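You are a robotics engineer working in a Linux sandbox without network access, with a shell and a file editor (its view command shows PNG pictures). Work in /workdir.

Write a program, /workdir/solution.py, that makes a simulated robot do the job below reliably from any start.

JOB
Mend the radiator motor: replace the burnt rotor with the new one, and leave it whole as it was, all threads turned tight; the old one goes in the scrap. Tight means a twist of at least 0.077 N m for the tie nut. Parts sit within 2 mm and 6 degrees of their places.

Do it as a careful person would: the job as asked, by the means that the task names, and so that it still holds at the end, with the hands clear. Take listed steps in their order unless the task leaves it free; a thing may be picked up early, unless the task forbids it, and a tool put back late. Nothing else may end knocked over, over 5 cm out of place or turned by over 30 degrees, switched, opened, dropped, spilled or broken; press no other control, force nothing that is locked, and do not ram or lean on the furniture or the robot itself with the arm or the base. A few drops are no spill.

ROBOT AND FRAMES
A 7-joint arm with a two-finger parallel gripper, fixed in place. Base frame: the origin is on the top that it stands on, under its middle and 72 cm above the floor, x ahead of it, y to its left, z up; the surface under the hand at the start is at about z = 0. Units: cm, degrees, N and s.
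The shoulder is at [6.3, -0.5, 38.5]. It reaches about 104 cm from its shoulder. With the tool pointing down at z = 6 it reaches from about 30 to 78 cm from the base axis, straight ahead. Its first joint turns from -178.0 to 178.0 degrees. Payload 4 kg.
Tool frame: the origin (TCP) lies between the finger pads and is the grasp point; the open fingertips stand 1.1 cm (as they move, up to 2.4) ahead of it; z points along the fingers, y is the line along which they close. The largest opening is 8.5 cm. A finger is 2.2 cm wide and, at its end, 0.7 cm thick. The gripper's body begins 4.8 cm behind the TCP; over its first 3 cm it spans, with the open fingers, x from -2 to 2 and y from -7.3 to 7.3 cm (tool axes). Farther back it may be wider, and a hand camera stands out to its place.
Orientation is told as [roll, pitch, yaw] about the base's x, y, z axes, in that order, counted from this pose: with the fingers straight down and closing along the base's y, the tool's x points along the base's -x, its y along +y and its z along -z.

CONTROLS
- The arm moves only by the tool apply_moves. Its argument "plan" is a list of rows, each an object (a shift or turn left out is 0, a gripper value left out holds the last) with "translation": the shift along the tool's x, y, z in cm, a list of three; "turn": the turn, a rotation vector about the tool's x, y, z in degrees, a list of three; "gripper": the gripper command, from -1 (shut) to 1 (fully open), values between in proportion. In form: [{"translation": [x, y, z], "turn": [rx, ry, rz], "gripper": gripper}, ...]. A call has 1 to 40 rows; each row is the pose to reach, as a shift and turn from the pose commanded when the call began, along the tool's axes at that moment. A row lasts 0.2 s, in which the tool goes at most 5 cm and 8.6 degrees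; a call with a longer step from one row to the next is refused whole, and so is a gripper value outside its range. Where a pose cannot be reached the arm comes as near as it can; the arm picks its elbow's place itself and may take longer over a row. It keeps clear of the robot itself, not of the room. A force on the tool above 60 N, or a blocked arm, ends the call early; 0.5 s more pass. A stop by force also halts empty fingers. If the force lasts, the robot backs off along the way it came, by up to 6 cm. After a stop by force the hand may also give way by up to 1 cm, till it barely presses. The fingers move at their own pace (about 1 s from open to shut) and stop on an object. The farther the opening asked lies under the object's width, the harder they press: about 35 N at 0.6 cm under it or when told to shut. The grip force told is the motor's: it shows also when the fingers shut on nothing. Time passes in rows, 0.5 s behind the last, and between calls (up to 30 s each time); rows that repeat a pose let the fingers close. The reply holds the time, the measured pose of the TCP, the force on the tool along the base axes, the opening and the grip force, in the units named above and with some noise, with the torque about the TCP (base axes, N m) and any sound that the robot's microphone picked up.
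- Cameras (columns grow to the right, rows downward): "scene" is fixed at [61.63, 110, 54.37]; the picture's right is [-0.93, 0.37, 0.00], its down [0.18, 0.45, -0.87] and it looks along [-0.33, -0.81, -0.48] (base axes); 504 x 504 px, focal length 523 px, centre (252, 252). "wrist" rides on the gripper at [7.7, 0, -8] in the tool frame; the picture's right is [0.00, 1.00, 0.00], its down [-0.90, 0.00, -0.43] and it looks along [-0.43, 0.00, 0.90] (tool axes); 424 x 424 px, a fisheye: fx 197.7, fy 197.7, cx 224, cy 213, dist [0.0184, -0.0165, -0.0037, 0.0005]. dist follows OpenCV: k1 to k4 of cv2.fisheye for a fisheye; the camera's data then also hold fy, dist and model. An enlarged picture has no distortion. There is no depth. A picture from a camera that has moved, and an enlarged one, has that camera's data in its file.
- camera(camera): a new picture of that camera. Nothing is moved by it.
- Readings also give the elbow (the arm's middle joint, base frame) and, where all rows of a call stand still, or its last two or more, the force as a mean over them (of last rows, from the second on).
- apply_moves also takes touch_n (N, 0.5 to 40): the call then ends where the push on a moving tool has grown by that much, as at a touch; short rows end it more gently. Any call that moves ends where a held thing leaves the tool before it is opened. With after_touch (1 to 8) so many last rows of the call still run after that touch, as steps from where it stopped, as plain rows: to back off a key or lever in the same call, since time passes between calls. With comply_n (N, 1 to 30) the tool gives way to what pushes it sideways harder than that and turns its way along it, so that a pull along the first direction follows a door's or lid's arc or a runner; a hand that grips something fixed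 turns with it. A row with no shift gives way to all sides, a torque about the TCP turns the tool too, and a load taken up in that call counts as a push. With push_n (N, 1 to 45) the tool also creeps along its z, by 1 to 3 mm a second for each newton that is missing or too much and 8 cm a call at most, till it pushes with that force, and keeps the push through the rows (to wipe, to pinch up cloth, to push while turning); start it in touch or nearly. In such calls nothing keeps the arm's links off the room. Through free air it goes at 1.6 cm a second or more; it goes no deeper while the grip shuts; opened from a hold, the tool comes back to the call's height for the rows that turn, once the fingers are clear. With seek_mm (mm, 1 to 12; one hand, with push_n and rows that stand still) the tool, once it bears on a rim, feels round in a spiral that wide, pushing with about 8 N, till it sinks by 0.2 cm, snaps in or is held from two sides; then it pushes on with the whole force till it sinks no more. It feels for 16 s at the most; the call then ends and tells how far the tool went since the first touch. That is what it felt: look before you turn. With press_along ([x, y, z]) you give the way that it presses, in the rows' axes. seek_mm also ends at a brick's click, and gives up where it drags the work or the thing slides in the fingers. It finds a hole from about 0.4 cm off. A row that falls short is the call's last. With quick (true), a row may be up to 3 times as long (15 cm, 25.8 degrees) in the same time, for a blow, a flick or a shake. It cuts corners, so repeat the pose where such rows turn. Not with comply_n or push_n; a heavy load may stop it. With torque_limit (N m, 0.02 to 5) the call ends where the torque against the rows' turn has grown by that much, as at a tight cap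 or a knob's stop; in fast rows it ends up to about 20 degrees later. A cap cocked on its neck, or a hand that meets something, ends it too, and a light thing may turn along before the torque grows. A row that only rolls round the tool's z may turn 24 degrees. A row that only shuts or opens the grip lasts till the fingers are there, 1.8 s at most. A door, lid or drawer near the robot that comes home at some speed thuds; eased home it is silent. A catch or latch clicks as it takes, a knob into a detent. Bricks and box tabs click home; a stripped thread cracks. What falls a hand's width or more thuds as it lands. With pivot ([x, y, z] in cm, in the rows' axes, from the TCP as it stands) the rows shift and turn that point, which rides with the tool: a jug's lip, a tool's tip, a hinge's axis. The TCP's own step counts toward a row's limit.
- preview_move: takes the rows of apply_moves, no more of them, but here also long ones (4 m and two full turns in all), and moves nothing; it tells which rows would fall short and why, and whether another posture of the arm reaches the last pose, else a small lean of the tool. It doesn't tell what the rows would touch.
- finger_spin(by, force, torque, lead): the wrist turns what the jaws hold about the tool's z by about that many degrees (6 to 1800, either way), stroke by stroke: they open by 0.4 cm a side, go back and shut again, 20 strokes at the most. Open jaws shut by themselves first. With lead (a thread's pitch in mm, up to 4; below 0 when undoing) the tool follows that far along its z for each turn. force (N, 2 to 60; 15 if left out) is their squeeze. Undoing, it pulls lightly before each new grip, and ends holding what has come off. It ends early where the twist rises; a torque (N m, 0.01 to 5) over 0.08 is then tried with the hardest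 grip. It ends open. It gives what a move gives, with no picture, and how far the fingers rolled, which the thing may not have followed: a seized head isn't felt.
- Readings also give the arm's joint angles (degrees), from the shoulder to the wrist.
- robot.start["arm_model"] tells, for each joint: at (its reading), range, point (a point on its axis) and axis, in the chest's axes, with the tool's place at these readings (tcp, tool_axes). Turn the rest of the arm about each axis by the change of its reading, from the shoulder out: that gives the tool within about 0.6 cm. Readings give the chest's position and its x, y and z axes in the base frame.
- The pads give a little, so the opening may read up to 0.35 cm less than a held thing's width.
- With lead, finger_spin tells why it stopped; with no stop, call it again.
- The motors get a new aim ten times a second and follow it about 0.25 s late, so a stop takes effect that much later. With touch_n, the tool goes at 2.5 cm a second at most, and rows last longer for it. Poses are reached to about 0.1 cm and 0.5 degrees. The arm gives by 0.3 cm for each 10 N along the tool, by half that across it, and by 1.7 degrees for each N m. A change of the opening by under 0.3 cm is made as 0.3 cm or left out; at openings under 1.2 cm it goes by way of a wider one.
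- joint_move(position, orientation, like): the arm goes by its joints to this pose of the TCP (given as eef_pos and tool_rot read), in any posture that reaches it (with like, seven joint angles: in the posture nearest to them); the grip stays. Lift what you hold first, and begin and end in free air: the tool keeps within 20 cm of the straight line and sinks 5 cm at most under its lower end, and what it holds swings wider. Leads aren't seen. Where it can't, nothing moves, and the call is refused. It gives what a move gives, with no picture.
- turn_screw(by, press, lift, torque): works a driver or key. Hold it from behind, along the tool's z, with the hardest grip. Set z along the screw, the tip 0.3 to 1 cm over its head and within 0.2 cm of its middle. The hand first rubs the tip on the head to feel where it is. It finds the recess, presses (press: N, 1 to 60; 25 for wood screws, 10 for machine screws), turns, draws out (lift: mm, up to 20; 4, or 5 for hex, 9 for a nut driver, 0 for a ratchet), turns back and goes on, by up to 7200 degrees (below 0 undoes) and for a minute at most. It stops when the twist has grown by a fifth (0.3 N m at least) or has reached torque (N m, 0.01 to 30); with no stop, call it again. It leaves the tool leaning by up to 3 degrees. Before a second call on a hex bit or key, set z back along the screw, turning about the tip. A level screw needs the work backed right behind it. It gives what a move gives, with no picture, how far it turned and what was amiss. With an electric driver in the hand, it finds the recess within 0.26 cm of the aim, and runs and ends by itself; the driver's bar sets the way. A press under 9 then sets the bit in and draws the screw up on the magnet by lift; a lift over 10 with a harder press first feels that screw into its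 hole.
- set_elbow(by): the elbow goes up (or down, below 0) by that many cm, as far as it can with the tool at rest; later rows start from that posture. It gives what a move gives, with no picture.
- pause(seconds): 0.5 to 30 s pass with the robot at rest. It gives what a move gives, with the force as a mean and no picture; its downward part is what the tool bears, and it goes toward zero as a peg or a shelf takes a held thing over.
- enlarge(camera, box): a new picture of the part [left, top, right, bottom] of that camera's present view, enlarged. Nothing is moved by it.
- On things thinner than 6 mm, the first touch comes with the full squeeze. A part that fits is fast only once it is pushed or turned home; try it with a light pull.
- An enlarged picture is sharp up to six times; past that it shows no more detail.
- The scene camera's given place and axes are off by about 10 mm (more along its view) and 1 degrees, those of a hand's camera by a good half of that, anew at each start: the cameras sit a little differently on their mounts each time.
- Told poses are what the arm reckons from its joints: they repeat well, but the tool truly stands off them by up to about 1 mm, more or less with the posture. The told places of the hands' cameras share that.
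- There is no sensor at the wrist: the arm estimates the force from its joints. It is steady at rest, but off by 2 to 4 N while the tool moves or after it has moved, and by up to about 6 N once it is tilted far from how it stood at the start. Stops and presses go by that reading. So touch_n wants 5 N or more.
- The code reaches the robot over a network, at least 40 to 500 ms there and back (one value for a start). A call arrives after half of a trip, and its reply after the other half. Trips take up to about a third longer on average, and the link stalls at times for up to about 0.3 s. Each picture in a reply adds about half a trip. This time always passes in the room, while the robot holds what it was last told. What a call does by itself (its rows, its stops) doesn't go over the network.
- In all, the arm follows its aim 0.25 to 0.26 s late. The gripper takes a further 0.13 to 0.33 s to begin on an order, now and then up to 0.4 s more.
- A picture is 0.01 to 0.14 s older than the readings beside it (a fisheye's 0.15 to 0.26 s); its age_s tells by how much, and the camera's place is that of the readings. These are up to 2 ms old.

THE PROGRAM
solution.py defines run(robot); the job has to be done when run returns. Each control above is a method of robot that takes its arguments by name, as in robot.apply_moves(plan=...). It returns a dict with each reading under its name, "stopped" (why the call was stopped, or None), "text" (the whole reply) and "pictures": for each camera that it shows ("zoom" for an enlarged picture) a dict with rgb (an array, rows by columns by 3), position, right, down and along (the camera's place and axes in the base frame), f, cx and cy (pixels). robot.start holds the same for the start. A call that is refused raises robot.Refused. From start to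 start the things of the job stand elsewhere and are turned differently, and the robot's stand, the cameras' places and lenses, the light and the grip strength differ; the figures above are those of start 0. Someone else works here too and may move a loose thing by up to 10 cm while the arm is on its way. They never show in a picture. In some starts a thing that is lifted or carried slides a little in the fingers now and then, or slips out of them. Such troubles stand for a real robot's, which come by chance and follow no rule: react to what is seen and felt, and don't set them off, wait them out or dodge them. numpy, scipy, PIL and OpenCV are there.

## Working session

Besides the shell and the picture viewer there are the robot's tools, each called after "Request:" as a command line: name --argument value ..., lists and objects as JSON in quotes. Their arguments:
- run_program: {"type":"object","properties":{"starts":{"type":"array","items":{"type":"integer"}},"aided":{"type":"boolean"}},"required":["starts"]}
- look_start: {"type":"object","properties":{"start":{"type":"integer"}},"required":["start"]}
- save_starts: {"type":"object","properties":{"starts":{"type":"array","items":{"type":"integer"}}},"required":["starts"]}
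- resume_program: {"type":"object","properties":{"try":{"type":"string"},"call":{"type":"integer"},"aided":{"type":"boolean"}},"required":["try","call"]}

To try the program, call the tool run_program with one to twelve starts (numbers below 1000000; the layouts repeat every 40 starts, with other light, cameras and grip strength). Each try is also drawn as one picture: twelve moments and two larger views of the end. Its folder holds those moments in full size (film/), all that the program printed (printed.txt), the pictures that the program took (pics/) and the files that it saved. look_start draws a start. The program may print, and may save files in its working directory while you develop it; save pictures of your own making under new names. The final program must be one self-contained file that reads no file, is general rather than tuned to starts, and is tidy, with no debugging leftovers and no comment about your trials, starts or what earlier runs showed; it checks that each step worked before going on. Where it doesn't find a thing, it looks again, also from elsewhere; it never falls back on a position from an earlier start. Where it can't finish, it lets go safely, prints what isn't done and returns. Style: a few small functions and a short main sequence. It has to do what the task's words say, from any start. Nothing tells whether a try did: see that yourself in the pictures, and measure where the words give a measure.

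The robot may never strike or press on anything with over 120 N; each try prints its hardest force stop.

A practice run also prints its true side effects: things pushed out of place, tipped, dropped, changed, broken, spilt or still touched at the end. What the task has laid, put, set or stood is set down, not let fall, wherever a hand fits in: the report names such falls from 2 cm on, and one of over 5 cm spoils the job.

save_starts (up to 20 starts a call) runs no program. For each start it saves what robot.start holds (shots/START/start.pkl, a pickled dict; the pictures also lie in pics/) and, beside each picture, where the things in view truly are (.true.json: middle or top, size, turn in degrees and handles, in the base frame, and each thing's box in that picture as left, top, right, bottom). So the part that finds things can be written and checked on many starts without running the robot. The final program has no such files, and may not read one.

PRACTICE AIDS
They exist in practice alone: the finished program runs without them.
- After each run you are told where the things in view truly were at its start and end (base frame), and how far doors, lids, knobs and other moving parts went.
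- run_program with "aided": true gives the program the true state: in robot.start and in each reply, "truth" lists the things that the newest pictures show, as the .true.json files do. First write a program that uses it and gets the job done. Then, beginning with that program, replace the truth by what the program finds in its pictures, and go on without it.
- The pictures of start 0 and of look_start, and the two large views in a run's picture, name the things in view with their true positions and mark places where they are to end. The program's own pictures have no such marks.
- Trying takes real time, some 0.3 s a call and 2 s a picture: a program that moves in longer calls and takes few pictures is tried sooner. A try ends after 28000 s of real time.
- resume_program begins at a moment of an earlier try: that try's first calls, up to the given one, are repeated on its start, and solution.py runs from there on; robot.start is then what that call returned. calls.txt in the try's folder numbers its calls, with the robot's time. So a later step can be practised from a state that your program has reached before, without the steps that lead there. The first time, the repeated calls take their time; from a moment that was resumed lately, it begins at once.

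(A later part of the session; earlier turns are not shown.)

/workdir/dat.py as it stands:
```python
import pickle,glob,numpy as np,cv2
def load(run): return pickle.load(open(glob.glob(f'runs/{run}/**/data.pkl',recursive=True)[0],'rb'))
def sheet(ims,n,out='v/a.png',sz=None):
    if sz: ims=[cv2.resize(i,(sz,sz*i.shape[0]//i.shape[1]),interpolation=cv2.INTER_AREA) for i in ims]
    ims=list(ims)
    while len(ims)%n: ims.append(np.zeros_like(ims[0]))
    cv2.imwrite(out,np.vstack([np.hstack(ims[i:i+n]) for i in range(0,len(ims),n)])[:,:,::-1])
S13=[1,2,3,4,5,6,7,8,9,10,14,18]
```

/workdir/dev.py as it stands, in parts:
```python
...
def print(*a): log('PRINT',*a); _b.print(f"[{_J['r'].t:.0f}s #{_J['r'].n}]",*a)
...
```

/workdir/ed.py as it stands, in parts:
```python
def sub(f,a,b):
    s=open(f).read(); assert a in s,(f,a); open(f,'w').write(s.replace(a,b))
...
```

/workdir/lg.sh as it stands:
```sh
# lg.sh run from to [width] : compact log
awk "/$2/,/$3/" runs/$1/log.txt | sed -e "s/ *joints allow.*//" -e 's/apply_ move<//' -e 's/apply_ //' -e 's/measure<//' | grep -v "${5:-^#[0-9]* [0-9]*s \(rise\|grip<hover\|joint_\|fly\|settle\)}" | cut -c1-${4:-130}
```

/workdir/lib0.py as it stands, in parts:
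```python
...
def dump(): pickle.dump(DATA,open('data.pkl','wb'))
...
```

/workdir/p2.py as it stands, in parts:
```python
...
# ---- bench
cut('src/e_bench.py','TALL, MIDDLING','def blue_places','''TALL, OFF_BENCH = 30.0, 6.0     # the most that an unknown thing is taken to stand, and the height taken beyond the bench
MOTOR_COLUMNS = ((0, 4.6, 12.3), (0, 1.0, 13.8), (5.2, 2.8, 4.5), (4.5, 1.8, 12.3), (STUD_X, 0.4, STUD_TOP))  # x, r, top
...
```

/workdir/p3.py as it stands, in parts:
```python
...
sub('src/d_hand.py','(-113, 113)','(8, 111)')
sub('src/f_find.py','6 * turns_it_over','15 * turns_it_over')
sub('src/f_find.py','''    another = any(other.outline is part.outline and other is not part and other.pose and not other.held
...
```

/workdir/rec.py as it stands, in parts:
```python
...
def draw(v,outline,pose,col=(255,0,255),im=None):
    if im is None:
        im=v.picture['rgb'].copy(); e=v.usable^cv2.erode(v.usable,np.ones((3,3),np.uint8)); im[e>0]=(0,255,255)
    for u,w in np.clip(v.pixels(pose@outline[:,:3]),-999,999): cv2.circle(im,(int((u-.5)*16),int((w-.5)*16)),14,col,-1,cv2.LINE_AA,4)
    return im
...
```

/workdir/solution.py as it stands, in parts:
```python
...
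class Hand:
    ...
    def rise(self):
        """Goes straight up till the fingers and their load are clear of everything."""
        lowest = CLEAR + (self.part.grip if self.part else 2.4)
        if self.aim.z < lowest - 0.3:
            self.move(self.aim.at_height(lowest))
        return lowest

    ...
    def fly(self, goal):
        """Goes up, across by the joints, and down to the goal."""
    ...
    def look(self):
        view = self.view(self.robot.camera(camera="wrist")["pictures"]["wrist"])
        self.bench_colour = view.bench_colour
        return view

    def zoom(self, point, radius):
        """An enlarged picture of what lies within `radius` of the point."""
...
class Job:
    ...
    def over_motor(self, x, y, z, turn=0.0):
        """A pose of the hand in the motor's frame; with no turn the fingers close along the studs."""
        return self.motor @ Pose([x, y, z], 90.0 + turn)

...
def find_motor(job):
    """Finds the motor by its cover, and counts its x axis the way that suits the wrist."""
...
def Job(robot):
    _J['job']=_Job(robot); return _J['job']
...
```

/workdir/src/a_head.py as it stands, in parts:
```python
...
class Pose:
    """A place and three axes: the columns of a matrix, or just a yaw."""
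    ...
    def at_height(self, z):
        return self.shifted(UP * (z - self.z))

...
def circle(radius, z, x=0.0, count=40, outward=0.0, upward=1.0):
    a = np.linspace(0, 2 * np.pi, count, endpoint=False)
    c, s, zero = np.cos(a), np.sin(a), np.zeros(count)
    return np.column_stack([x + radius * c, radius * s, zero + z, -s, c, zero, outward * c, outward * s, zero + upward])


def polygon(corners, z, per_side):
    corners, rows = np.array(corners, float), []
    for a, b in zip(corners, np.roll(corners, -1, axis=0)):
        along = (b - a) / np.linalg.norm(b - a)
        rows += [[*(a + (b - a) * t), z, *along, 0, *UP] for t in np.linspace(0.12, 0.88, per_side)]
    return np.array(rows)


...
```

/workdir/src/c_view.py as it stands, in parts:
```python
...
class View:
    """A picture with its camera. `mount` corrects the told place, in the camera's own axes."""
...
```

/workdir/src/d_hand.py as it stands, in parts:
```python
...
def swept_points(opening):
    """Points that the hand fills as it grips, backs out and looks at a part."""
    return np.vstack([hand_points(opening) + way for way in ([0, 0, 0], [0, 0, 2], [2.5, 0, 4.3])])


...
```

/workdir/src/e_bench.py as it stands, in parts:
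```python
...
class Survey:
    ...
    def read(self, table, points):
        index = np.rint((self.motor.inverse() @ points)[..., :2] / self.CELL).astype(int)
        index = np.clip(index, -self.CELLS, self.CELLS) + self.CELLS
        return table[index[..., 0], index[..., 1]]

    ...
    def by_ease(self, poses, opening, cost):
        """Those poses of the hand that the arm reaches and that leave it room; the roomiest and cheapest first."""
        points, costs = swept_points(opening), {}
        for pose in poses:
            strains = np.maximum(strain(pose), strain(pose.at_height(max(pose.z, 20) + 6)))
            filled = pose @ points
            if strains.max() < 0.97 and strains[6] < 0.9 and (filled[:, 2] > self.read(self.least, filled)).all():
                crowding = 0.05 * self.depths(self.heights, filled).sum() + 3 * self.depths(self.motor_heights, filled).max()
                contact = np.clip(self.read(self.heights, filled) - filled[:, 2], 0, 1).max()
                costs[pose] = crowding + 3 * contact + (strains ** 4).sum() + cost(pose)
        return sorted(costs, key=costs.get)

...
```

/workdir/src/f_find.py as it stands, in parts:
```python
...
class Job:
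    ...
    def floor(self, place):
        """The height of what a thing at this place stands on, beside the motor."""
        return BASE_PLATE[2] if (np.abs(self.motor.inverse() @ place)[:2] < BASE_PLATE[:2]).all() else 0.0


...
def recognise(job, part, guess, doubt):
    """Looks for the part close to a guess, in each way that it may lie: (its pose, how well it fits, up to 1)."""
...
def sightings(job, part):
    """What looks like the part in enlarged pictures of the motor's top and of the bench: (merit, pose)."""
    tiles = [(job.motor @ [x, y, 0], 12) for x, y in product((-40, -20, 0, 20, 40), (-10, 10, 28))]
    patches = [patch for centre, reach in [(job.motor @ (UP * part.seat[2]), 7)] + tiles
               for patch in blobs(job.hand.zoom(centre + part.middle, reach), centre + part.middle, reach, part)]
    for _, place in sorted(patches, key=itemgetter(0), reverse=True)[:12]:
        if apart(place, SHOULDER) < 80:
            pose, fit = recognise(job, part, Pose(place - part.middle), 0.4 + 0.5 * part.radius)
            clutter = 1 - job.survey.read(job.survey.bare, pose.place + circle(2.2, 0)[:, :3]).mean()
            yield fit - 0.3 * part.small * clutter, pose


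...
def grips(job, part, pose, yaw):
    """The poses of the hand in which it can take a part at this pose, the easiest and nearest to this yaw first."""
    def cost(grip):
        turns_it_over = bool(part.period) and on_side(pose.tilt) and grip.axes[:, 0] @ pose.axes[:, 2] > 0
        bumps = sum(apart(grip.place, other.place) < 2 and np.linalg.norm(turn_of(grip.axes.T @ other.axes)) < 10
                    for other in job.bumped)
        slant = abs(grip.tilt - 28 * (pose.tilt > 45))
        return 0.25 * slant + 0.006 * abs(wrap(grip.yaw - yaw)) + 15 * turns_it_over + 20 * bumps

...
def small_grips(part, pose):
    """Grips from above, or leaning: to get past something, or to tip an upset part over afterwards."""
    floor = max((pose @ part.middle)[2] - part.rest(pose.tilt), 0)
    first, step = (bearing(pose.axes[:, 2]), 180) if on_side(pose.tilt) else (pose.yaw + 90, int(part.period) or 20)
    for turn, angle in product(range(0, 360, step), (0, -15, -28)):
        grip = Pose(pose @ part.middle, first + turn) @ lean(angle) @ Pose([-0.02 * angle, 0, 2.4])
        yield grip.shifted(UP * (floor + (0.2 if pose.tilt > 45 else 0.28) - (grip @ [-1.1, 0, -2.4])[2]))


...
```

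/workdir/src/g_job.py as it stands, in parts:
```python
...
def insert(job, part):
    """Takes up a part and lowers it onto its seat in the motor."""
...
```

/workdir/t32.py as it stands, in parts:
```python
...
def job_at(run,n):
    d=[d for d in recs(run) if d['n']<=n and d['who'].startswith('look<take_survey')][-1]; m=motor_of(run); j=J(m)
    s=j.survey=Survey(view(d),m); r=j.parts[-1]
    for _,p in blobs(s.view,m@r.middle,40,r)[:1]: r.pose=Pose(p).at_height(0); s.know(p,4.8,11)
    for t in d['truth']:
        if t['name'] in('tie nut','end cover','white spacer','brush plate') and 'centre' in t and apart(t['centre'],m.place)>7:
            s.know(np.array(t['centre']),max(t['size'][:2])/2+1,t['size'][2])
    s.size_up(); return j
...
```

Request:
run_program --starts '[73,75,78,40,43,45,47,48,50,51,53,54]'

```text
start 73: the program ran to its end; ended at 1707 s after 605 calls; force stops 0; side effects: none; picture: runs/030_start73/film.png
truly, at the start (base frame, cm): new rotor middle [10.9, 33.0, 5.5], turned 87.0 degrees; brush plate middle [23.0, 54.0, 10.1], turned 90.0 degrees; end cover middle [23.0, 54.0, 11.7], turned 90.0 degrees; tie nut middle [23.0, 48.3, 12.8], turned 90.0 degrees; tie nut middle [23.0, 59.7, 12.8], turned 90.0 degrees; scrap top [27.0, 78.0, 0.4], turned 90.0 degrees; old pulley middle [10.9, 33.0, 1.7], turned 87.0 degrees
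truly, at the end (base frame, cm): brush plate middle [23.0, 54.0, 10.1], turned 90.0 degrees; end cover middle [23.0, 54.0, 11.6], turned -90.0 degrees; tie nut middle [23.0, 48.3, 12.8], turned 64.0 degrees; tie nut middle [23.0, 59.7, 12.8], turned -59.0 degrees; burnt rotor middle [27.2, 79.1, 4.0], turned 137.0 degrees; scrap top [27.0, 78.0, 0.4], turned 90.0 degrees; old pulley middle [10.9, 33.0, 1.7], turned 87.0 degrees; leaflet middle [-10.3, 50.2, 13.3], turned 87.0 degrees; scrap tray middle [27.0, 78.0, 2.0], turned 90.0 degrees; old pulley middle [6.0, 81.0, 1.7], turned 90.0 degrees
[291s #68] park: the first tie nut has left the fingers
[1706s #604] The motor is mended.

start 75: the program ran to its end; ended at 1573 s after 555 calls; force stops 0; side effects: none; picture: runs/030_start75/film.png
truly, at the start (base frame, cm): new rotor middle [22.4, 23.2, 5.5], turned 63.0 degrees; brush plate middle [23.0, 44.0, 10.1], turned 90.0 degrees; end cover middle [23.0, 44.0, 11.7], turned 90.0 degrees; tie nut middle [23.0, 38.3, 12.8], turned 90.0 degrees; tie nut middle [23.0, 49.7, 12.8], turned 90.0 degrees; scrap top [27.0, 68.0, 0.4], turned 90.0 degrees; old pulley middle [22.4, 23.2, 1.7], turned 63.0 degrees
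truly, at the end (base frame, cm): brush plate middle [23.0, 44.0, 10.1], turned 90.0 degrees; end cover middle [23.0, 44.0, 11.6], turned 90.0 degrees; tie nut middle [23.0, 38.3, 12.8], turned 63.0 degrees; tie nut middle [23.0, 49.7, 12.8], turned -123.0 degrees; burnt rotor middle [28.1, 67.7, 4.0], turned 103.0 degrees; scrap top [27.0, 68.0, 0.4], turned 90.0 degrees; old pulley middle [22.4, 23.2, 1.7], turned 63.0 degrees; leaflet middle [-2.7, 44.4, 13.3], turned 101.0 degrees; scrap tray middle [27.0, 68.0, 2.0], turned 90.0 degrees; old pulley middle [6.1, 71.2, 1.7], turned 89.0 degrees
[1573s #555] The motor is mended.

start 78: the program ran to its end; ended at 1478 s after 467 calls; force stops 0; side effects: none; picture: runs/030_start78/film.png
truly, at the start (base frame, cm): new rotor middle [73.0, 13.8, 5.5], turned 162.0 degrees; brush plate middle [51.0, 23.0, 10.1], turned 180.0 degrees; end cover middle [51.0, 23.0, 11.7], turned 180.0 degrees; tie nut middle [56.7, 23.0, 12.8], turned 180.0 degrees; tie nut middle [45.3, 23.0, 12.8], turned 180.0 degrees; scrap top [27.0, 27.0, 0.4], turned 180.0 degrees; scrap tray middle [27.0, 27.0, 2.0], turned 180.0 degrees; old pulley middle [24.0, 6.0, 1.7], turned 180.0 degrees
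truly, at the end (base frame, cm): brush plate middle [51.1, 23.0, 10.1], turned -180.0 degrees; end cover middle [51.0, 23.0, 11.6], turned -180.0 degrees; tie nut middle [56.7, 23.0, 12.8], turned -25.0 degrees; tie nut middle [45.3, 23.0, 12.8], turned 89.0 degrees; burnt rotor middle [27.4, 26.0, 4.0], turned -179.0 degrees; scrap top [27.0, 27.0, 0.4], turned 180.0 degrees; old pulley middle [73.0, 13.8, 1.7], turned 162.0 degrees; leaflet middle [55.2, -5.4, 13.3], turned 178.0 degrees; scrap tray middle [27.0, 27.0, 2.0], turned 180.0 degrees; old pulley middle [24.0, 6.0, 1.7], turned 180.0 degrees
[1478s #467] The motor is mended.

start 40: the program ran to its end; ended at 1597 s after 542 calls; force stops 0; side effects: none; picture: runs/030_start40/film.png
truly, at the start (base frame, cm): new rotor middle [29.2, 14.9, 5.5], turned 69.0 degrees; brush plate middle [28.0, 39.0, 10.1], turned 90.0 degrees; end cover middle [28.0, 39.0, 11.7], turned 90.0 degrees; tie nut middle [28.0, 33.3, 12.8], turned 90.0 degrees; tie nut middle [28.0, 44.7, 12.8], turned 90.0 degrees; scrap top [32.0, 63.0, 0.4], turned 90.0 degrees; leaflet middle [6.7, 37.3, 13.3], turned 99.0 degrees; old pulley middle [11.0, 66.0, 1.7], turned 90.0 degrees; scrap tray middle [32.0, 63.0, 2.0], turned 90.0 degrees
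truly, at the end (base frame, cm): brush plate middle [28.0, 38.9, 10.1], turned 90.0 degrees; end cover middle [28.1, 39.0, 11.7], turned 90.0 degrees; tie nut middle [28.2, 28.8, 0.5], turned 165.0 degrees; tie nut middle [28.0, 44.7, 12.8], turned -66.0 degrees; burnt rotor middle [34.0, 62.3, 4.0], turned 89.0 degrees; scrap top [32.0, 63.0, 0.4], turned 90.0 degrees; old pulley middle [29.2, 14.9, 1.7], turned 69.0 degrees; leaflet middle [6.7, 37.3, 13.3], turned 99.0 degrees; scrap tray middle [32.0, 63.0, 2.0], turned 90.0 degrees; old pulley middle [11.0, 66.0, 1.7], turned 90.0 degrees
[565s #126] park: the second tie nut has left the fingers
[613s #141] park: the hand met something on its way
[643s #153] park: the hand met something on its way
[674s #165] park: the hand met something on its way
[704s #177] park: the hand met something on its way
[734s #189] park: the hand met something on its way
[1442s #480] screw_on: the hand met something on its way
[1472s #492] screw_on: the hand met something on its way
[1503s #504] screw_on: the hand met something on its way
[1533s #516] screw_on: the hand met something on its way
[1563s #528] screw_on: the hand met something on its way
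[1593s #540] screw_on: the hand met something on its way
[1597s #542] Not done: screw_on second tie nut

start 43: the program ran to its end; ended at 1442 s after 499 calls; force stops 0; side effects: none; picture: runs/030_start43/film.png
truly, at the start (base frame, cm): new rotor middle [72.7, 22.2, 5.5], turned -173.0 degrees; brush plate middle [51.0, 23.0, 10.1], turned 180.0 degrees; end cover middle [51.0, 23.0, 11.7], turned 180.0 degrees; tie nut middle [56.7, 23.0, 12.8], turned 180.0 degrees; tie nut middle [45.3, 23.0, 12.8], turned 180.0 degrees; scrap top [27.0, 27.0, 0.4], turned 180.0 degrees; leaflet middle [56.4, -4.3, 13.3], turned 171.0 degrees; scrap tray middle [27.0, 27.0, 2.0], turned 180.0 degrees; old pulley middle [72.7, 22.2, 1.7], turned -173.0 degrees; old pulley middle [24.0, 6.0, 1.7], turned 180.0 degrees
truly, at the end (base frame, cm): brush plate middle [51.0, 23.0, 10.1], turned 0.0 degrees; end cover middle [51.1, 23.0, 11.6], turned 180.0 degrees; tie nut middle [56.7, 23.0, 12.8], turned -26.0 degrees; tie nut middle [45.3, 23.0, 12.8], turned 28.0 degrees; burnt rotor middle [26.7, 25.7, 4.0], turned 179.0 degrees; scrap top [27.0, 27.0, 0.4], turned 180.0 degrees; old pulley middle [72.7, 22.2, 1.7], turned -173.0 degrees; leaflet middle [56.4, -4.3, 13.3], turned 171.0 degrees; scrap tray middle [27.0, 27.0, 2.0], turned 180.0 degrees; old pulley middle [24.0, 6.0, 1.7], turned 180.0 degrees
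[1442s #499] The motor is mended.

start 45: the program ran to its end; ended at 1582 s after 521 calls; force stops 0; side effects: none; picture: runs/030_start45/film.png
truly, at the start (base frame, cm): new rotor middle [36.4, 13.8, 5.5], turned 79.0 degrees; brush plate middle [50.9, 25.5, 10.1], turned 45.0 degrees; end cover middle [50.9, 25.5, 11.7], turned 45.0 degrees; scrap top [70.7, 39.6, 0.4], turned 45.0 degrees; old pulley middle [36.4, 13.8, 1.7], turned 79.0 degrees
truly, at the end (base frame, cm): brush plate middle [50.9, 25.5, 10.1], turned 45.0 degrees; end cover middle [50.9, 25.5, 11.6], turned 45.0 degrees; tie nut middle [46.9, 21.4, 12.8], turned 19.0 degrees; tie nut middle [54.9, 29.5, 12.8], turned -168.0 degrees; burnt rotor middle [71.8, 39.5, 4.0], turned 75.0 degrees; scrap top [70.7, 39.6, 0.4], turned 45.0 degrees; old pulley middle [36.4, 13.8, 1.7], turned 79.0 degrees; leaflet middle [20.6, 43.9, 13.3], turned 41.0 degrees; scrap tray middle [70.7, 39.6, 2.0], turned 45.0 degrees; old pulley middle [58.0, 56.6, 1.7], turned 45.0 degrees
[1582s #521] The motor is mended.

start 47: the program ran to its end; ended at 1542 s after 463 calls; force stops 0; side effects: none; picture: runs/030_start47/film.png
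truly, at the start (base frame, cm): new rotor middle [31.5, 19.0, 5.5], turned 50.0 degrees; brush plate middle [43.8, 32.5, 10.1], turned 45.0 degrees; end cover middle [43.8, 32.5, 11.7], turned 45.0 degrees; tie nut middle [39.8, 28.5, 12.8], turned 45.0 degrees; tie nut middle [47.9, 36.6, 12.8], turned 45.0 degrees; scrap top [63.6, 46.7, 0.4], turned 45.0 degrees; old pulley middle [31.5, 19.0, 1.7], turned 50.0 degrees
truly, at the end (base frame, cm): brush plate middle [43.9, 32.6, 10.1], turned 45.0 degrees; end cover middle [43.9, 32.5, 11.6], turned 45.0 degrees; tie nut middle [39.8, 28.5, 12.8], turned 12.0 degrees; tie nut middle [47.9, 36.6, 12.8], turned 11.0 degrees; burnt rotor middle [65.0, 46.8, 4.0], turned 76.0 degrees; scrap top [63.6, 46.7, 0.4], turned 45.0 degrees; old pulley middle [31.5, 19.0, 1.7], turned 50.0 degrees; leaflet middle [20.0, 48.2, 13.3], turned 34.0 degrees; scrap tray middle [63.6, 46.7, 2.0], turned 45.0 degrees; old pulley middle [50.9, 63.6, 1.7], turned 45.0 degrees
[1542s #463] The motor is mended.

start 48: the program ran to its end; ended at 1454 s after 469 calls; force stops 0; side effects: none; picture: runs/030_start48/film.png
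truly, at the start (base frame, cm): new rotor middle [41.8, -3.9, 5.5], turned 81.0 degrees; brush plate middle [50.9, 18.4, 10.1], turned 45.0 degrees; end cover middle [50.9, 18.4, 11.7], turned 45.0 degrees; tie nut middle [46.9, 14.4, 12.8], turned 45.0 degrees; tie nut middle [54.9, 22.4, 12.8], turned 45.0 degrees; scrap top [70.7, 32.5, 0.4], turned 45.0 degrees; leaflet middle [29.3, 31.3, 13.3], turned 60.0 degrees; old pulley middle [58.0, 49.5, 1.7], turned 45.0 degrees
truly, at the end (base frame, cm): brush plate middle [50.9, 18.4, 10.1], turned 45.0 degrees; end cover middle [50.9, 18.4, 11.6], turned 45.0 degrees; tie nut middle [46.9, 14.4, 12.8], turned 19.0 degrees; tie nut middle [54.9, 22.4, 12.8], turned -170.0 degrees; burnt rotor middle [71.9, 32.2, 4.0], turned 62.0 degrees; scrap top [70.7, 32.5, 0.4], turned 45.0 degrees; leaflet middle [29.3, 31.3, 13.3], turned 60.0 degrees; old pulley middle [41.8, -3.9, 1.7], turned 81.0 degrees; scrap tray middle [70.7, 32.5, 2.0], turned 45.0 degrees; old pulley middle [58.0, 49.5, 1.7], turned 45.0 degrees
[1454s #469] The motor is mended.

start 50: the program ran to its end; ended at 1706 s after 522 calls; force stops 0; side effects: none; picture: runs/030_start50/film.png
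truly, at the start (base frame, cm): new rotor middle [34.0, 9.6, 5.5], turned 54.0 degrees; brush plate middle [58.0, 18.4, 10.1], turned 45.0 degrees; end cover middle [58.0, 18.4, 11.7], turned 45.0 degrees; tie nut middle [54.0, 14.4, 12.8], turned 45.0 degrees; tie nut middle [62.0, 22.4, 12.8], turned 45.0 degrees; scrap top [77.8, 32.5, 0.4], turned 45.0 degrees; old pulley middle [34.0, 9.6, 1.7], turned 54.0 degrees
truly, at the end (base frame, cm): brush plate middle [58.0, 18.4, 10.1], turned 45.0 degrees; end cover middle [58.1, 18.4, 11.6], turned 45.0 degrees; tie nut middle [54.0, 14.4, 12.8], turned 79.0 degrees; tie nut middle [62.0, 22.4, 12.8], turned -105.0 degrees; burnt rotor middle [78.4, 32.0, 4.0], turned 73.0 degrees; scrap top [77.8, 32.5, 0.4], turned 45.0 degrees; old pulley middle [34.0, 9.6, 1.7], turned 54.0 degrees; scrap tray middle [77.8, 32.5, 2.0], turned 45.0 degrees; leaflet middle [38.6, 49.6, 13.3], turned 43.0 degrees; old pulley middle [65.1, 49.5, 1.7], turned 45.0 degrees
[1706s #522] The motor is mended.

start 51: the program ran to its end; ended at 1521 s after 503 calls; force stops 0; side effects: none; picture: runs/030_start51/film.png
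truly, at the start (base frame, cm): new rotor middle [70.9, -26.4, 5.5], turned 149.0 degrees; brush plate middle [52.3, -19.8, 10.1], turned 135.0 degrees; end cover middle [52.3, -19.8, 11.7], turned 135.0 degrees; tie nut middle [56.4, -23.8, 12.8], turned 135.0 degrees; tie nut middle [48.3, -15.8, 12.8], turned 135.0 degrees; scrap top [38.2, 0.0, 0.4], turned 135.0 degrees; scrap tray middle [38.2, 0.0, 2.0], turned 135.0 degrees; old pulley middle [21.2, -12.7, 1.7], turned 135.0 degrees
truly, at the end (base frame, cm): brush plate middle [52.3, -19.8, 10.1], turned 135.0 degrees; end cover middle [52.4, -19.8, 11.6], turned 135.0 degrees; tie nut middle [56.4, -23.8, 12.8], turned 172.0 degrees; tie nut middle [48.3, -15.8, 12.8], turned -73.0 degrees; burnt rotor middle [37.2, -0.6, 4.0], turned 133.0 degrees; scrap top [38.2, 0.0, 0.4], turned 135.0 degrees; old pulley middle [70.9, -26.4, 1.7], turned 149.0 degrees; leaflet middle [36.7, -47.5, 13.3], turned 148.0 degrees; scrap tray middle [38.2, 0.0, 2.0], turned 135.0 degrees; old pulley middle [21.2, -12.7, 1.7], turned 135.0 degrees
[1521s #503] The motor is mended.

start 53: the program ran to its end; ended at 1660 s after 523 calls; force stops 0; side effects: none; picture: runs/030_start53/film.png
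truly, at the start (base frame, cm): new rotor middle [70.5, 11.0, 5.5], turned 161.0 degrees; brush plate middle [51.0, 23.0, 10.1], turned 180.0 degrees; end cover middle [51.0, 23.0, 11.7], turned 180.0 degrees; tie nut middle [56.7, 23.0, 12.8], turned 180.0 degrees; tie nut middle [45.3, 23.0, 12.8], turned 180.0 degrees; scrap top [27.0, 27.0, 0.4], turned 180.0 degrees; leaflet middle [47.3, -12.3, 13.3], turned -178.0 degrees
truly, at the end (base frame, cm): brush plate middle [51.0, 23.0, 10.1], turned 180.0 degrees; end cover middle [51.1, 23.0, 11.6], turned 0.0 degrees; tie nut middle [56.7, 23.0, 12.8], turned 37.0 degrees; tie nut middle [45.3, 23.0, 12.8], turned 30.0 degrees; burnt rotor middle [27.6, 26.0, 4.0], turned -179.0 degrees; scrap top [27.0, 27.0, 0.4], turned 180.0 degrees; old pulley middle [70.5, 11.0, 1.7], turned 161.0 degrees; leaflet middle [47.3, -12.3, 13.3], turned -178.0 degrees; scrap tray middle [27.0, 27.0, 2.0], turned 180.0 degrees; old pulley middle [24.0, 6.0, 1.7], turned 180.0 degrees
[634s #146] park: the end cover has left the fingers
[664s #163] park: the end cover has left the fingers
[1660s #523] The motor is mended.

start 54: the program ran to its end; ended at 1519 s after 467 calls; force stops 0; side effects: none; picture: runs/030_start54/film.png
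truly, at the start (base frame, cm): new rotor middle [34.7, 23.3, 5.5], turned 65.0 degrees; brush plate middle [33.0, 44.0, 10.1], turned 90.0 degrees; end cover middle [33.0, 44.0, 11.7], turned 90.0 degrees; tie nut middle [33.0, 38.3, 12.8], turned 90.0 degrees; tie nut middle [33.0, 49.7, 12.8], turned 90.0 degrees; scrap top [37.0, 68.0, 0.4], turned 90.0 degrees; old pulley middle [34.7, 23.3, 1.7], turned 65.0 degrees
truly, at the end (base frame, cm): brush plate middle [33.0, 44.0, 10.1], turned 90.0 degrees; end cover middle [33.1, 44.1, 11.6], turned 90.0 degrees; tie nut middle [33.0, 38.3, 12.8], turned -56.0 degrees; tie nut middle [33.0, 49.7, 12.8], turned -65.0 degrees; burnt rotor middle [39.3, 68.1, 4.0], turned 104.0 degrees; scrap top [37.0, 68.0, 0.4], turned 90.0 degrees; old pulley middle [34.7, 23.3, 1.7], turned 65.0 degrees; scrap tray middle [37.0, 68.0, 2.0], turned 90.0 degrees; leaflet middle [-5.0, 44.8, 13.3], turned 87.0 degrees; old pulley middle [16.0, 71.0, 1.7], turned 90.0 degrees
[1519s #467] The motor is mended.
```

```bash
cd /workdir; sh lg.sh 030_start40 "PRINT park: the second" "#165 " 150 | grep -v "grip<" | head -24; for s in 73 43 53 75; do echo "-- $s"; grep -E "RECOG (end cover|brush plate) fit 0.[6-9]|=====.*(cover|plate)" runs/030_start$s/log.txt | cut -c1-70 | sed 's/   RECOG//; s/ t[0-9].*//; s/ real.*//' | tr '\n' ';' | sed 's/end cover/C/g; s/brush plate/P/g; s/ fit 0\.[0-9]* m//g; s/\(\.[0-9]\)[0-9]/\1/g' | cut -c1-900; echo; done
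```

```text
PRINT park: the second tie nut has left the fingers
#127 567s grip m[-10.71 -0.05 17.10] y-87.0 t0.1 F[0 -0 -0] w1.48 q[-8 124] 
#134 596s approach<fly m[-12.87 -1.36 7.01] y-147.3 t0.1 F[-1 -1 0] w2.81 q[-1 71] 
   RECOG second tie nut fit 0.84 m[-10.17 -0.16 0.03] y-165.1 t0.0 tie nut
#138 609s approach<fly m[-10.18 -0.19 4.33] y164.8 t0.1 F[-1 0 1] w2.81 q[-0 21] 
#140 612s approach<straddle m[-10.17 -0.20 4.35] y164.8 t0.1 F[-1 0 1] w2.81 q[-0 21] 
#141 613s approach<straddle m[-9.87 -0.32 3.79] y164.9 t2.1 F[0 -1 1] w2.81 q[-1 22] stopped in row 4: TOUCH
PRINT park: the hand met something on its way
#142 615s grip m[-9.90 -0.31 3.79] y164.8 t1.9 F[-0 -0 1] w4.29 q[-1 22] 
#149 637s approach<fly m[-12.62 0.48 7.05] y164.8 t0.2 F[0 -2 -0] w2.81 q[-0 21] 
   RECOG second tie nut fit 0.87 m[-10.16 -0.19 0.02] y-164.9 t0.0 tie nut
#152 642s approach<straddle m[-10.17 -0.23 4.33] y164.8 t0.1 F[-1 -1 1] w2.81 q[-0 20] 
#153 643s approach<straddle m[-10.11 -0.26 3.90] y164.9 t1.1 F[-2 -1 2] w2.81 q[-1 20] stopped in row 4: TOUCH
PRINT park: the hand met something on its way
#154 645s grip m[-10.13 -0.25 3.98] y164.9 t0.5 F[-2 -0 3] w4.29 q[-1 20] 
#161 667s approach<fly m[-12.64 0.48 7.01] y165.0 t0.3 F[0 -1 1] w2.81 q[-0 21] 
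   RECOG second tie nut fit 0.88 m[-10.19 -0.17 0.01] y-164.9 t0.0 tie nut
#164 672s approach<straddle m[-10.19 -0.14 4.31] y165.0 t0.3 F[1 -0 1] w2.81 q[-0 20] 
#165 674s approach<straddle m[-10.06 -0.19 3.89] y165.2 t1.1 F[-0 -2 4] w2.81 q[-1 20] stopped in row 4: TOUCH
-- 73
===== park C; C[0.0 -0.0 9.6] y0.0; C[15.3 10.0 0.0] y-174.8; C[15.3 10.0 0.0] y-174.5;===== park P; P[-0.0 -0.0 9.2] y0.0; P[-0.2 15.6 -0.0] y25.0;===== fit P; P[-0.2 15.6 -0.0] y24.9; P[0.0 0.0 9.2] y0.1;===== fit C; C[15.3 10.0 0.0] y-174.5; C[0.0 -0.0 9.5] y-0.1;

-- 43
===== park C; C[-0.0 -0.0 9.6] y-0.0; C[-14.9 10.7 0.0] y0.1;===== park P; P[-0.0 -0.0 9.2] y0.0; P[-6.3 -12.8 0.1] y179.9; P[-6.4 -12.8 -0.0] y179.9;===== fit P; P[-6.3 -12.8 -0.0] y179.9; P[0.0 0.0 9.1] y0.1;===== fit C; C[-14.9 10.7 0.0] y0.1; C[-0.0 -0.0 9.6] y-0.1;

-- 53
===== park C; C[-0.0 -0.0 9.5] y0.0; C[0.0 0.0 9.5] y-0.2; C[-1.3 14.5 0.1] y-177.4; C[-1.3 14.6 0.0] y-177.5; C[12.7 14.4 0.0] y-148.0;===== park P; P[0.0 0.0 9.2] y0.3; P[-1.7 15.6 -0.0] y-29.8;===== fit P; P[-1.7 15.6 -0.0] y-29.9; P[-0.0 -0.0 9.2] y-0.0;===== fit C; C[12.7 14.4 0.0] y-148.0; C[-0.0 -0.0 9.5] y-0.1;

-- 75
===== park C; C[0.0 0.0 9.5] y0.1; C[-14.7 -10.9 0.0] y-29.9;===== park P; P[0.0 -0.0 9.2] y0.0; P[15.2 10.7 -0.0] y0.0;===== fit P; P[15.3 10.7 -0.0] y0.0; P[0.0 -0.0 9.2] y-0.1;===== fit C; C[-14.7 -10.8 0.0] y-29.9; C[0.0 -0.0 9.5] y0.1;
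```

```bash
cd /workdir; cat > /tmp/e.py <<'E'
import sys; sys.path.insert(0,'/workdir')
from ed import *
sub('src/f_find.py','''            pose, fit = recognise(job, part, Pose(place - part.middle), 0.4 + 0.5 * part.radius)
''','''            guess = Pose(place - part.middle, part.pose.yaw if part.pose else 0.0)
            pose, fit = recognise(job, part, guess, 0.4 + 0.5 * part.radius)
''')
E
python /tmp/e.py; cat > t35.py <<'E'
from t32 import *
import rec
def clean(j,part,g):
    f=g@swept_points(part.width+1.6); s=j.survey
    return max((s.read(s.motor_heights,f)-f[:,2]).max(),0)
def test(tag):
    rng=np.random.default_rng(0); res=[]
    for run in ('028_start4','028_start9','028_start22','028_start23','028_start30','028_start29'):
        j=J_[run]; 
        for k in range(40):
            part=j.parts[0 if k%2 else 3]
            while True:
                xy=rng.uniform([-14,-12],[14,12])
                if np.hypot(*xy)>5.6 and np.hypot(abs(xy[0])-5.2,xy[1])>3.5 and (j.survey.read(j.survey.heights,j.motor@[*xy,0])<0.9): break
            p=j.motor@Pose([*xy,0],rng.uniform(0,360)); p=p.at_height(j.floor(p.place))
            G=grips(j,part,p,j.motor.yaw+90)
            res.append((k%2,p.z>0,len(G)>0,any(clean(j,part,g)<0.2 for g in G[:5]),bool(G) and clean(j,part,G[0])<0.2))
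    r=np.array(res,float)
    print(tag,*[f"| {'nut' if n else 'spacer'} {'plate' if b else 'bench'} n{int(m.sum())} any {r[m,2].mean():.2f} clean5 {r[m,3].mean():.2f} first {r[m,4].mean():.2f}" for n in (1,0) for b in (0,1) for m in [(r[:,0]==n)&(r[:,1]==b)]])
J_={run:job_at(run,70) for run in ('028_start4','028_start9','028_start22','028_start23','028_start30','028_start29')}
test(sys.argv[1])
E
python t35.py before; cat > /tmp/e.py <<'E'
import sys; sys.path.insert(0,'/workdir')
from ed import *
sub('src/e_bench.py','''            if strains.max() < 0.97 and strains[6] < 0.9 and (filled''','''            if strains.max() < 0.97 and (filled''')
sub('src/e_bench.py','''3 * contact + (strains ** 4).sum() + cost(pose)''','''3 * contact + (strains ** 4).sum() + 3 * (strains[6] > 0.9) + cost(pose)''')
E
python /tmp/e.py; python t35.py q7;  cat > /tmp/e.py <<'E'
import sys; sys.path.insert(0,'/workdir')
from ed import *
sub('src/f_find.py','''(0, -15, -28)):''','''(0, -15, -28) + (15, 28) * (pose.tilt < 45)):''')
sub('src/f_find.py','''(grip @ [-1.1, 0, -2.4])[2]''','''(grip @ [1.1 * np.sign(angle), 0, -2.4])[2]''')
E
python /tmp/e.py; python t35.py leans
```

```text
before | nut bench n102 any 0.92 clean5 0.82 first 0.75 | nut plate n18 any 0.50 clean5 0.44 first 0.28 | spacer bench n97 any 0.96 clean5 0.91 first 0.82 | spacer plate n23 any 0.74 clean5 0.70 first 0.61
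q7 | nut bench n102 any 0.92 clean5 0.82 first 0.75 | nut plate n18 any 0.50 clean5 0.44 first 0.28 | spacer bench n97 any 0.96 clean5 0.90 first 0.82 | spacer plate n23 any 0.74 clean5 0.70 first 0.61
leans | nut bench n102 any 0.93 clean5 0.83 first 0.74 | nut plate n18 any 0.56 clean5 0.44 first 0.28 | spacer bench n97 any 0.96 clean5 0.90 first 0.85 | spacer plate n23 any 0.74 clean5 0.70 first 0.52
```

```bash
cd /workdir; cat > x4.py <<'E'

def run(robot):
    job=Job(robot); find_motor(job); hand=job.hand; out=[]
    for x,y,z,turn,l in ((0,-14,14,0,-0),(13,-13,14,45,0),(17,0,14,90,0),(-12,-12,12,-45,0)):
        hand.fly(job.over_motor(x,y,z,turn)); hand.look(); v=hand.zoom(job.motor@[0,0,4],13); out.append((v.picture,hand.mount,job.motor.place,job.motor.yaw))
    import pickle; pickle.dump(out,open('motor.pkl','wb'))
E
cat src/[a-z]_*.py x4.py > solution.py
```

```text
(no output)
```

Request:
run_program --starts '[1]' --aided true

```text
start 1: the program crashed; ended at 65 s after 32 calls; force stops 0; side effects: none; picture: runs/031_start1/film.png
truly, at the start (base frame, cm): new rotor middle [28.0, 29.0, 5.5], turned 125.0 degrees; brush plate middle [28.0, 54.0, 10.1], turned 90.0 degrees; end cover middle [28.0, 54.0, 11.7], turned 90.0 degrees; tie nut middle [28.0, 48.3, 12.8], turned 90.0 degrees; tie nut middle [28.0, 59.7, 12.8], turned 90.0 degrees; scrap top [32.0, 78.0, 0.4], turned 90.0 degrees; old pulley middle [28.0, 29.0, 1.7], turned 125.0 degrees; leaflet middle [-8.7, 44.2, 13.3], turned 92.0 degrees
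truly, at the end (base frame, cm): new rotor middle [28.0, 29.0, 5.5], turned 125.0 degrees; brush plate middle [28.0, 54.0, 10.1], turned 90.0 degrees; end cover middle [28.0, 54.0, 11.7], turned 90.0 degrees; tie nut middle [28.0, 48.3, 12.8], turned 90.0 degrees; tie nut middle [28.0, 59.7, 12.8], turned 90.0 degrees; scrap top [32.0, 78.0, 0.4], turned 90.0 degrees; scrap tray middle [32.0, 78.0, 2.0], turned 90.0 degrees; old pulley middle [28.0, 29.0, 1.7], turned 125.0 degrees; old pulley middle [11.0, 81.0, 1.7], turned 90.0 degrees
Traceback (most recent call last):
  File "solution.py", line 1213, in run
    hand.fly(job.over_motor(x,y,z,turn)); hand.look(); v=hand.zoom(job.motor@[0,0,4],13); out.append((v.picture,hand.mount,job.motor.place,job.motor.yaw))
    ~~~~~~~~^^^^^^^^^^^^^^^^^^^^^^^^^^^^
  File "solution.py", line 548, in fly
    raise Trouble("a place is out of the arm's reach")
<run_path>.Trouble: a place is out of the arm's reach
```

```bash
cd /workdir; cat > x4.py <<'E'

def run(robot):
    job=Job(robot); find_motor(job); hand=job.hand; out=[]
    for x,y,z,turn in ((0,-9,14,0),(10,-9,14,45),(12,-2,16,80),(-9,-9,14,-45),(-12,-2,16,-80)):
      with suppress(Trouble):
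        hand.fly(job.over_motor(x,y,z+3,turn)); hand.look(); v=hand.zoom(job.motor@[x/3,y/3,4],10); out.append((v.picture,hand.mount,job.motor.place,job.motor.yaw))
    hand.rise()
    import pickle; pickle.dump(out,open('motor.pkl','wb'))
E
cat src/[a-z]_*.py x4.py > solution.py
```

```text
(no output)
```

Request:
run_program --starts '[9]' --aided true

```text
start 9: the program ran to its end; ended at 78 s after 52 calls; force stops 0; side effects: none; picture: runs/032_start9/film.png
truly, at the start (base frame, cm): new rotor middle [32.1, 19.2, 5.5], turned 64.0 degrees; brush plate middle [43.8, 32.5, 10.1], turned 45.0 degrees; end cover middle [43.8, 32.5, 11.7], turned 45.0 degrees; tie nut middle [39.8, 28.5, 12.8], turned 45.0 degrees; tie nut middle [47.9, 36.6, 12.8], turned 45.0 degrees; scrap top [63.6, 46.7, 0.4], turned 45.0 degrees; leaflet middle [18.6, 42.9, 13.3], turned 30.0 degrees; old pulley middle [32.1, 19.2, 1.7], turned 64.0 degrees
truly, at the end (base frame, cm): new rotor middle [32.1, 19.2, 5.5], turned 64.0 degrees; brush plate middle [43.8, 32.5, 10.1], turned 45.0 degrees; end cover middle [43.8, 32.5, 11.7], turned 45.0 degrees; tie nut middle [39.8, 28.5, 12.8], turned 45.0 degrees; tie nut middle [47.9, 36.6, 12.8], turned 45.0 degrees; scrap top [63.6, 46.7, 0.4], turned 45.0 degrees; old pulley middle [32.1, 19.2, 1.7], turned 64.0 degrees; leaflet middle [18.6, 42.9, 13.3], turned 30.0 degrees; scrap tray middle [63.6, 46.7, 2.0], turned 45.0 degrees
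```

```bash
cd /workdir; cat > t36.py <<'E'
from rec import *
ims=[]
for pic,mount,p,yaw in pickle.load(open('runs/032_start9/motor.pkl','rb')):
    v=View(pic,mount); m=Pose(p,yaw); im=pic['rgb'].copy()
    for s in(1,-1):
        im=draw(v,circle(2.8,4.5,5.2*s,60),m,(255,255,0),im)
    im=draw(v,polygon([(9,6.5),(-9,6.5),(-9,-6.5),(9,-6.5)],0.8,20),m,(255,0,255),im)
    ims.append(cv2.resize(im,(500,500)))
sheet(ims[:4],2)
E
python t36.py
```

```text
(no output)
```

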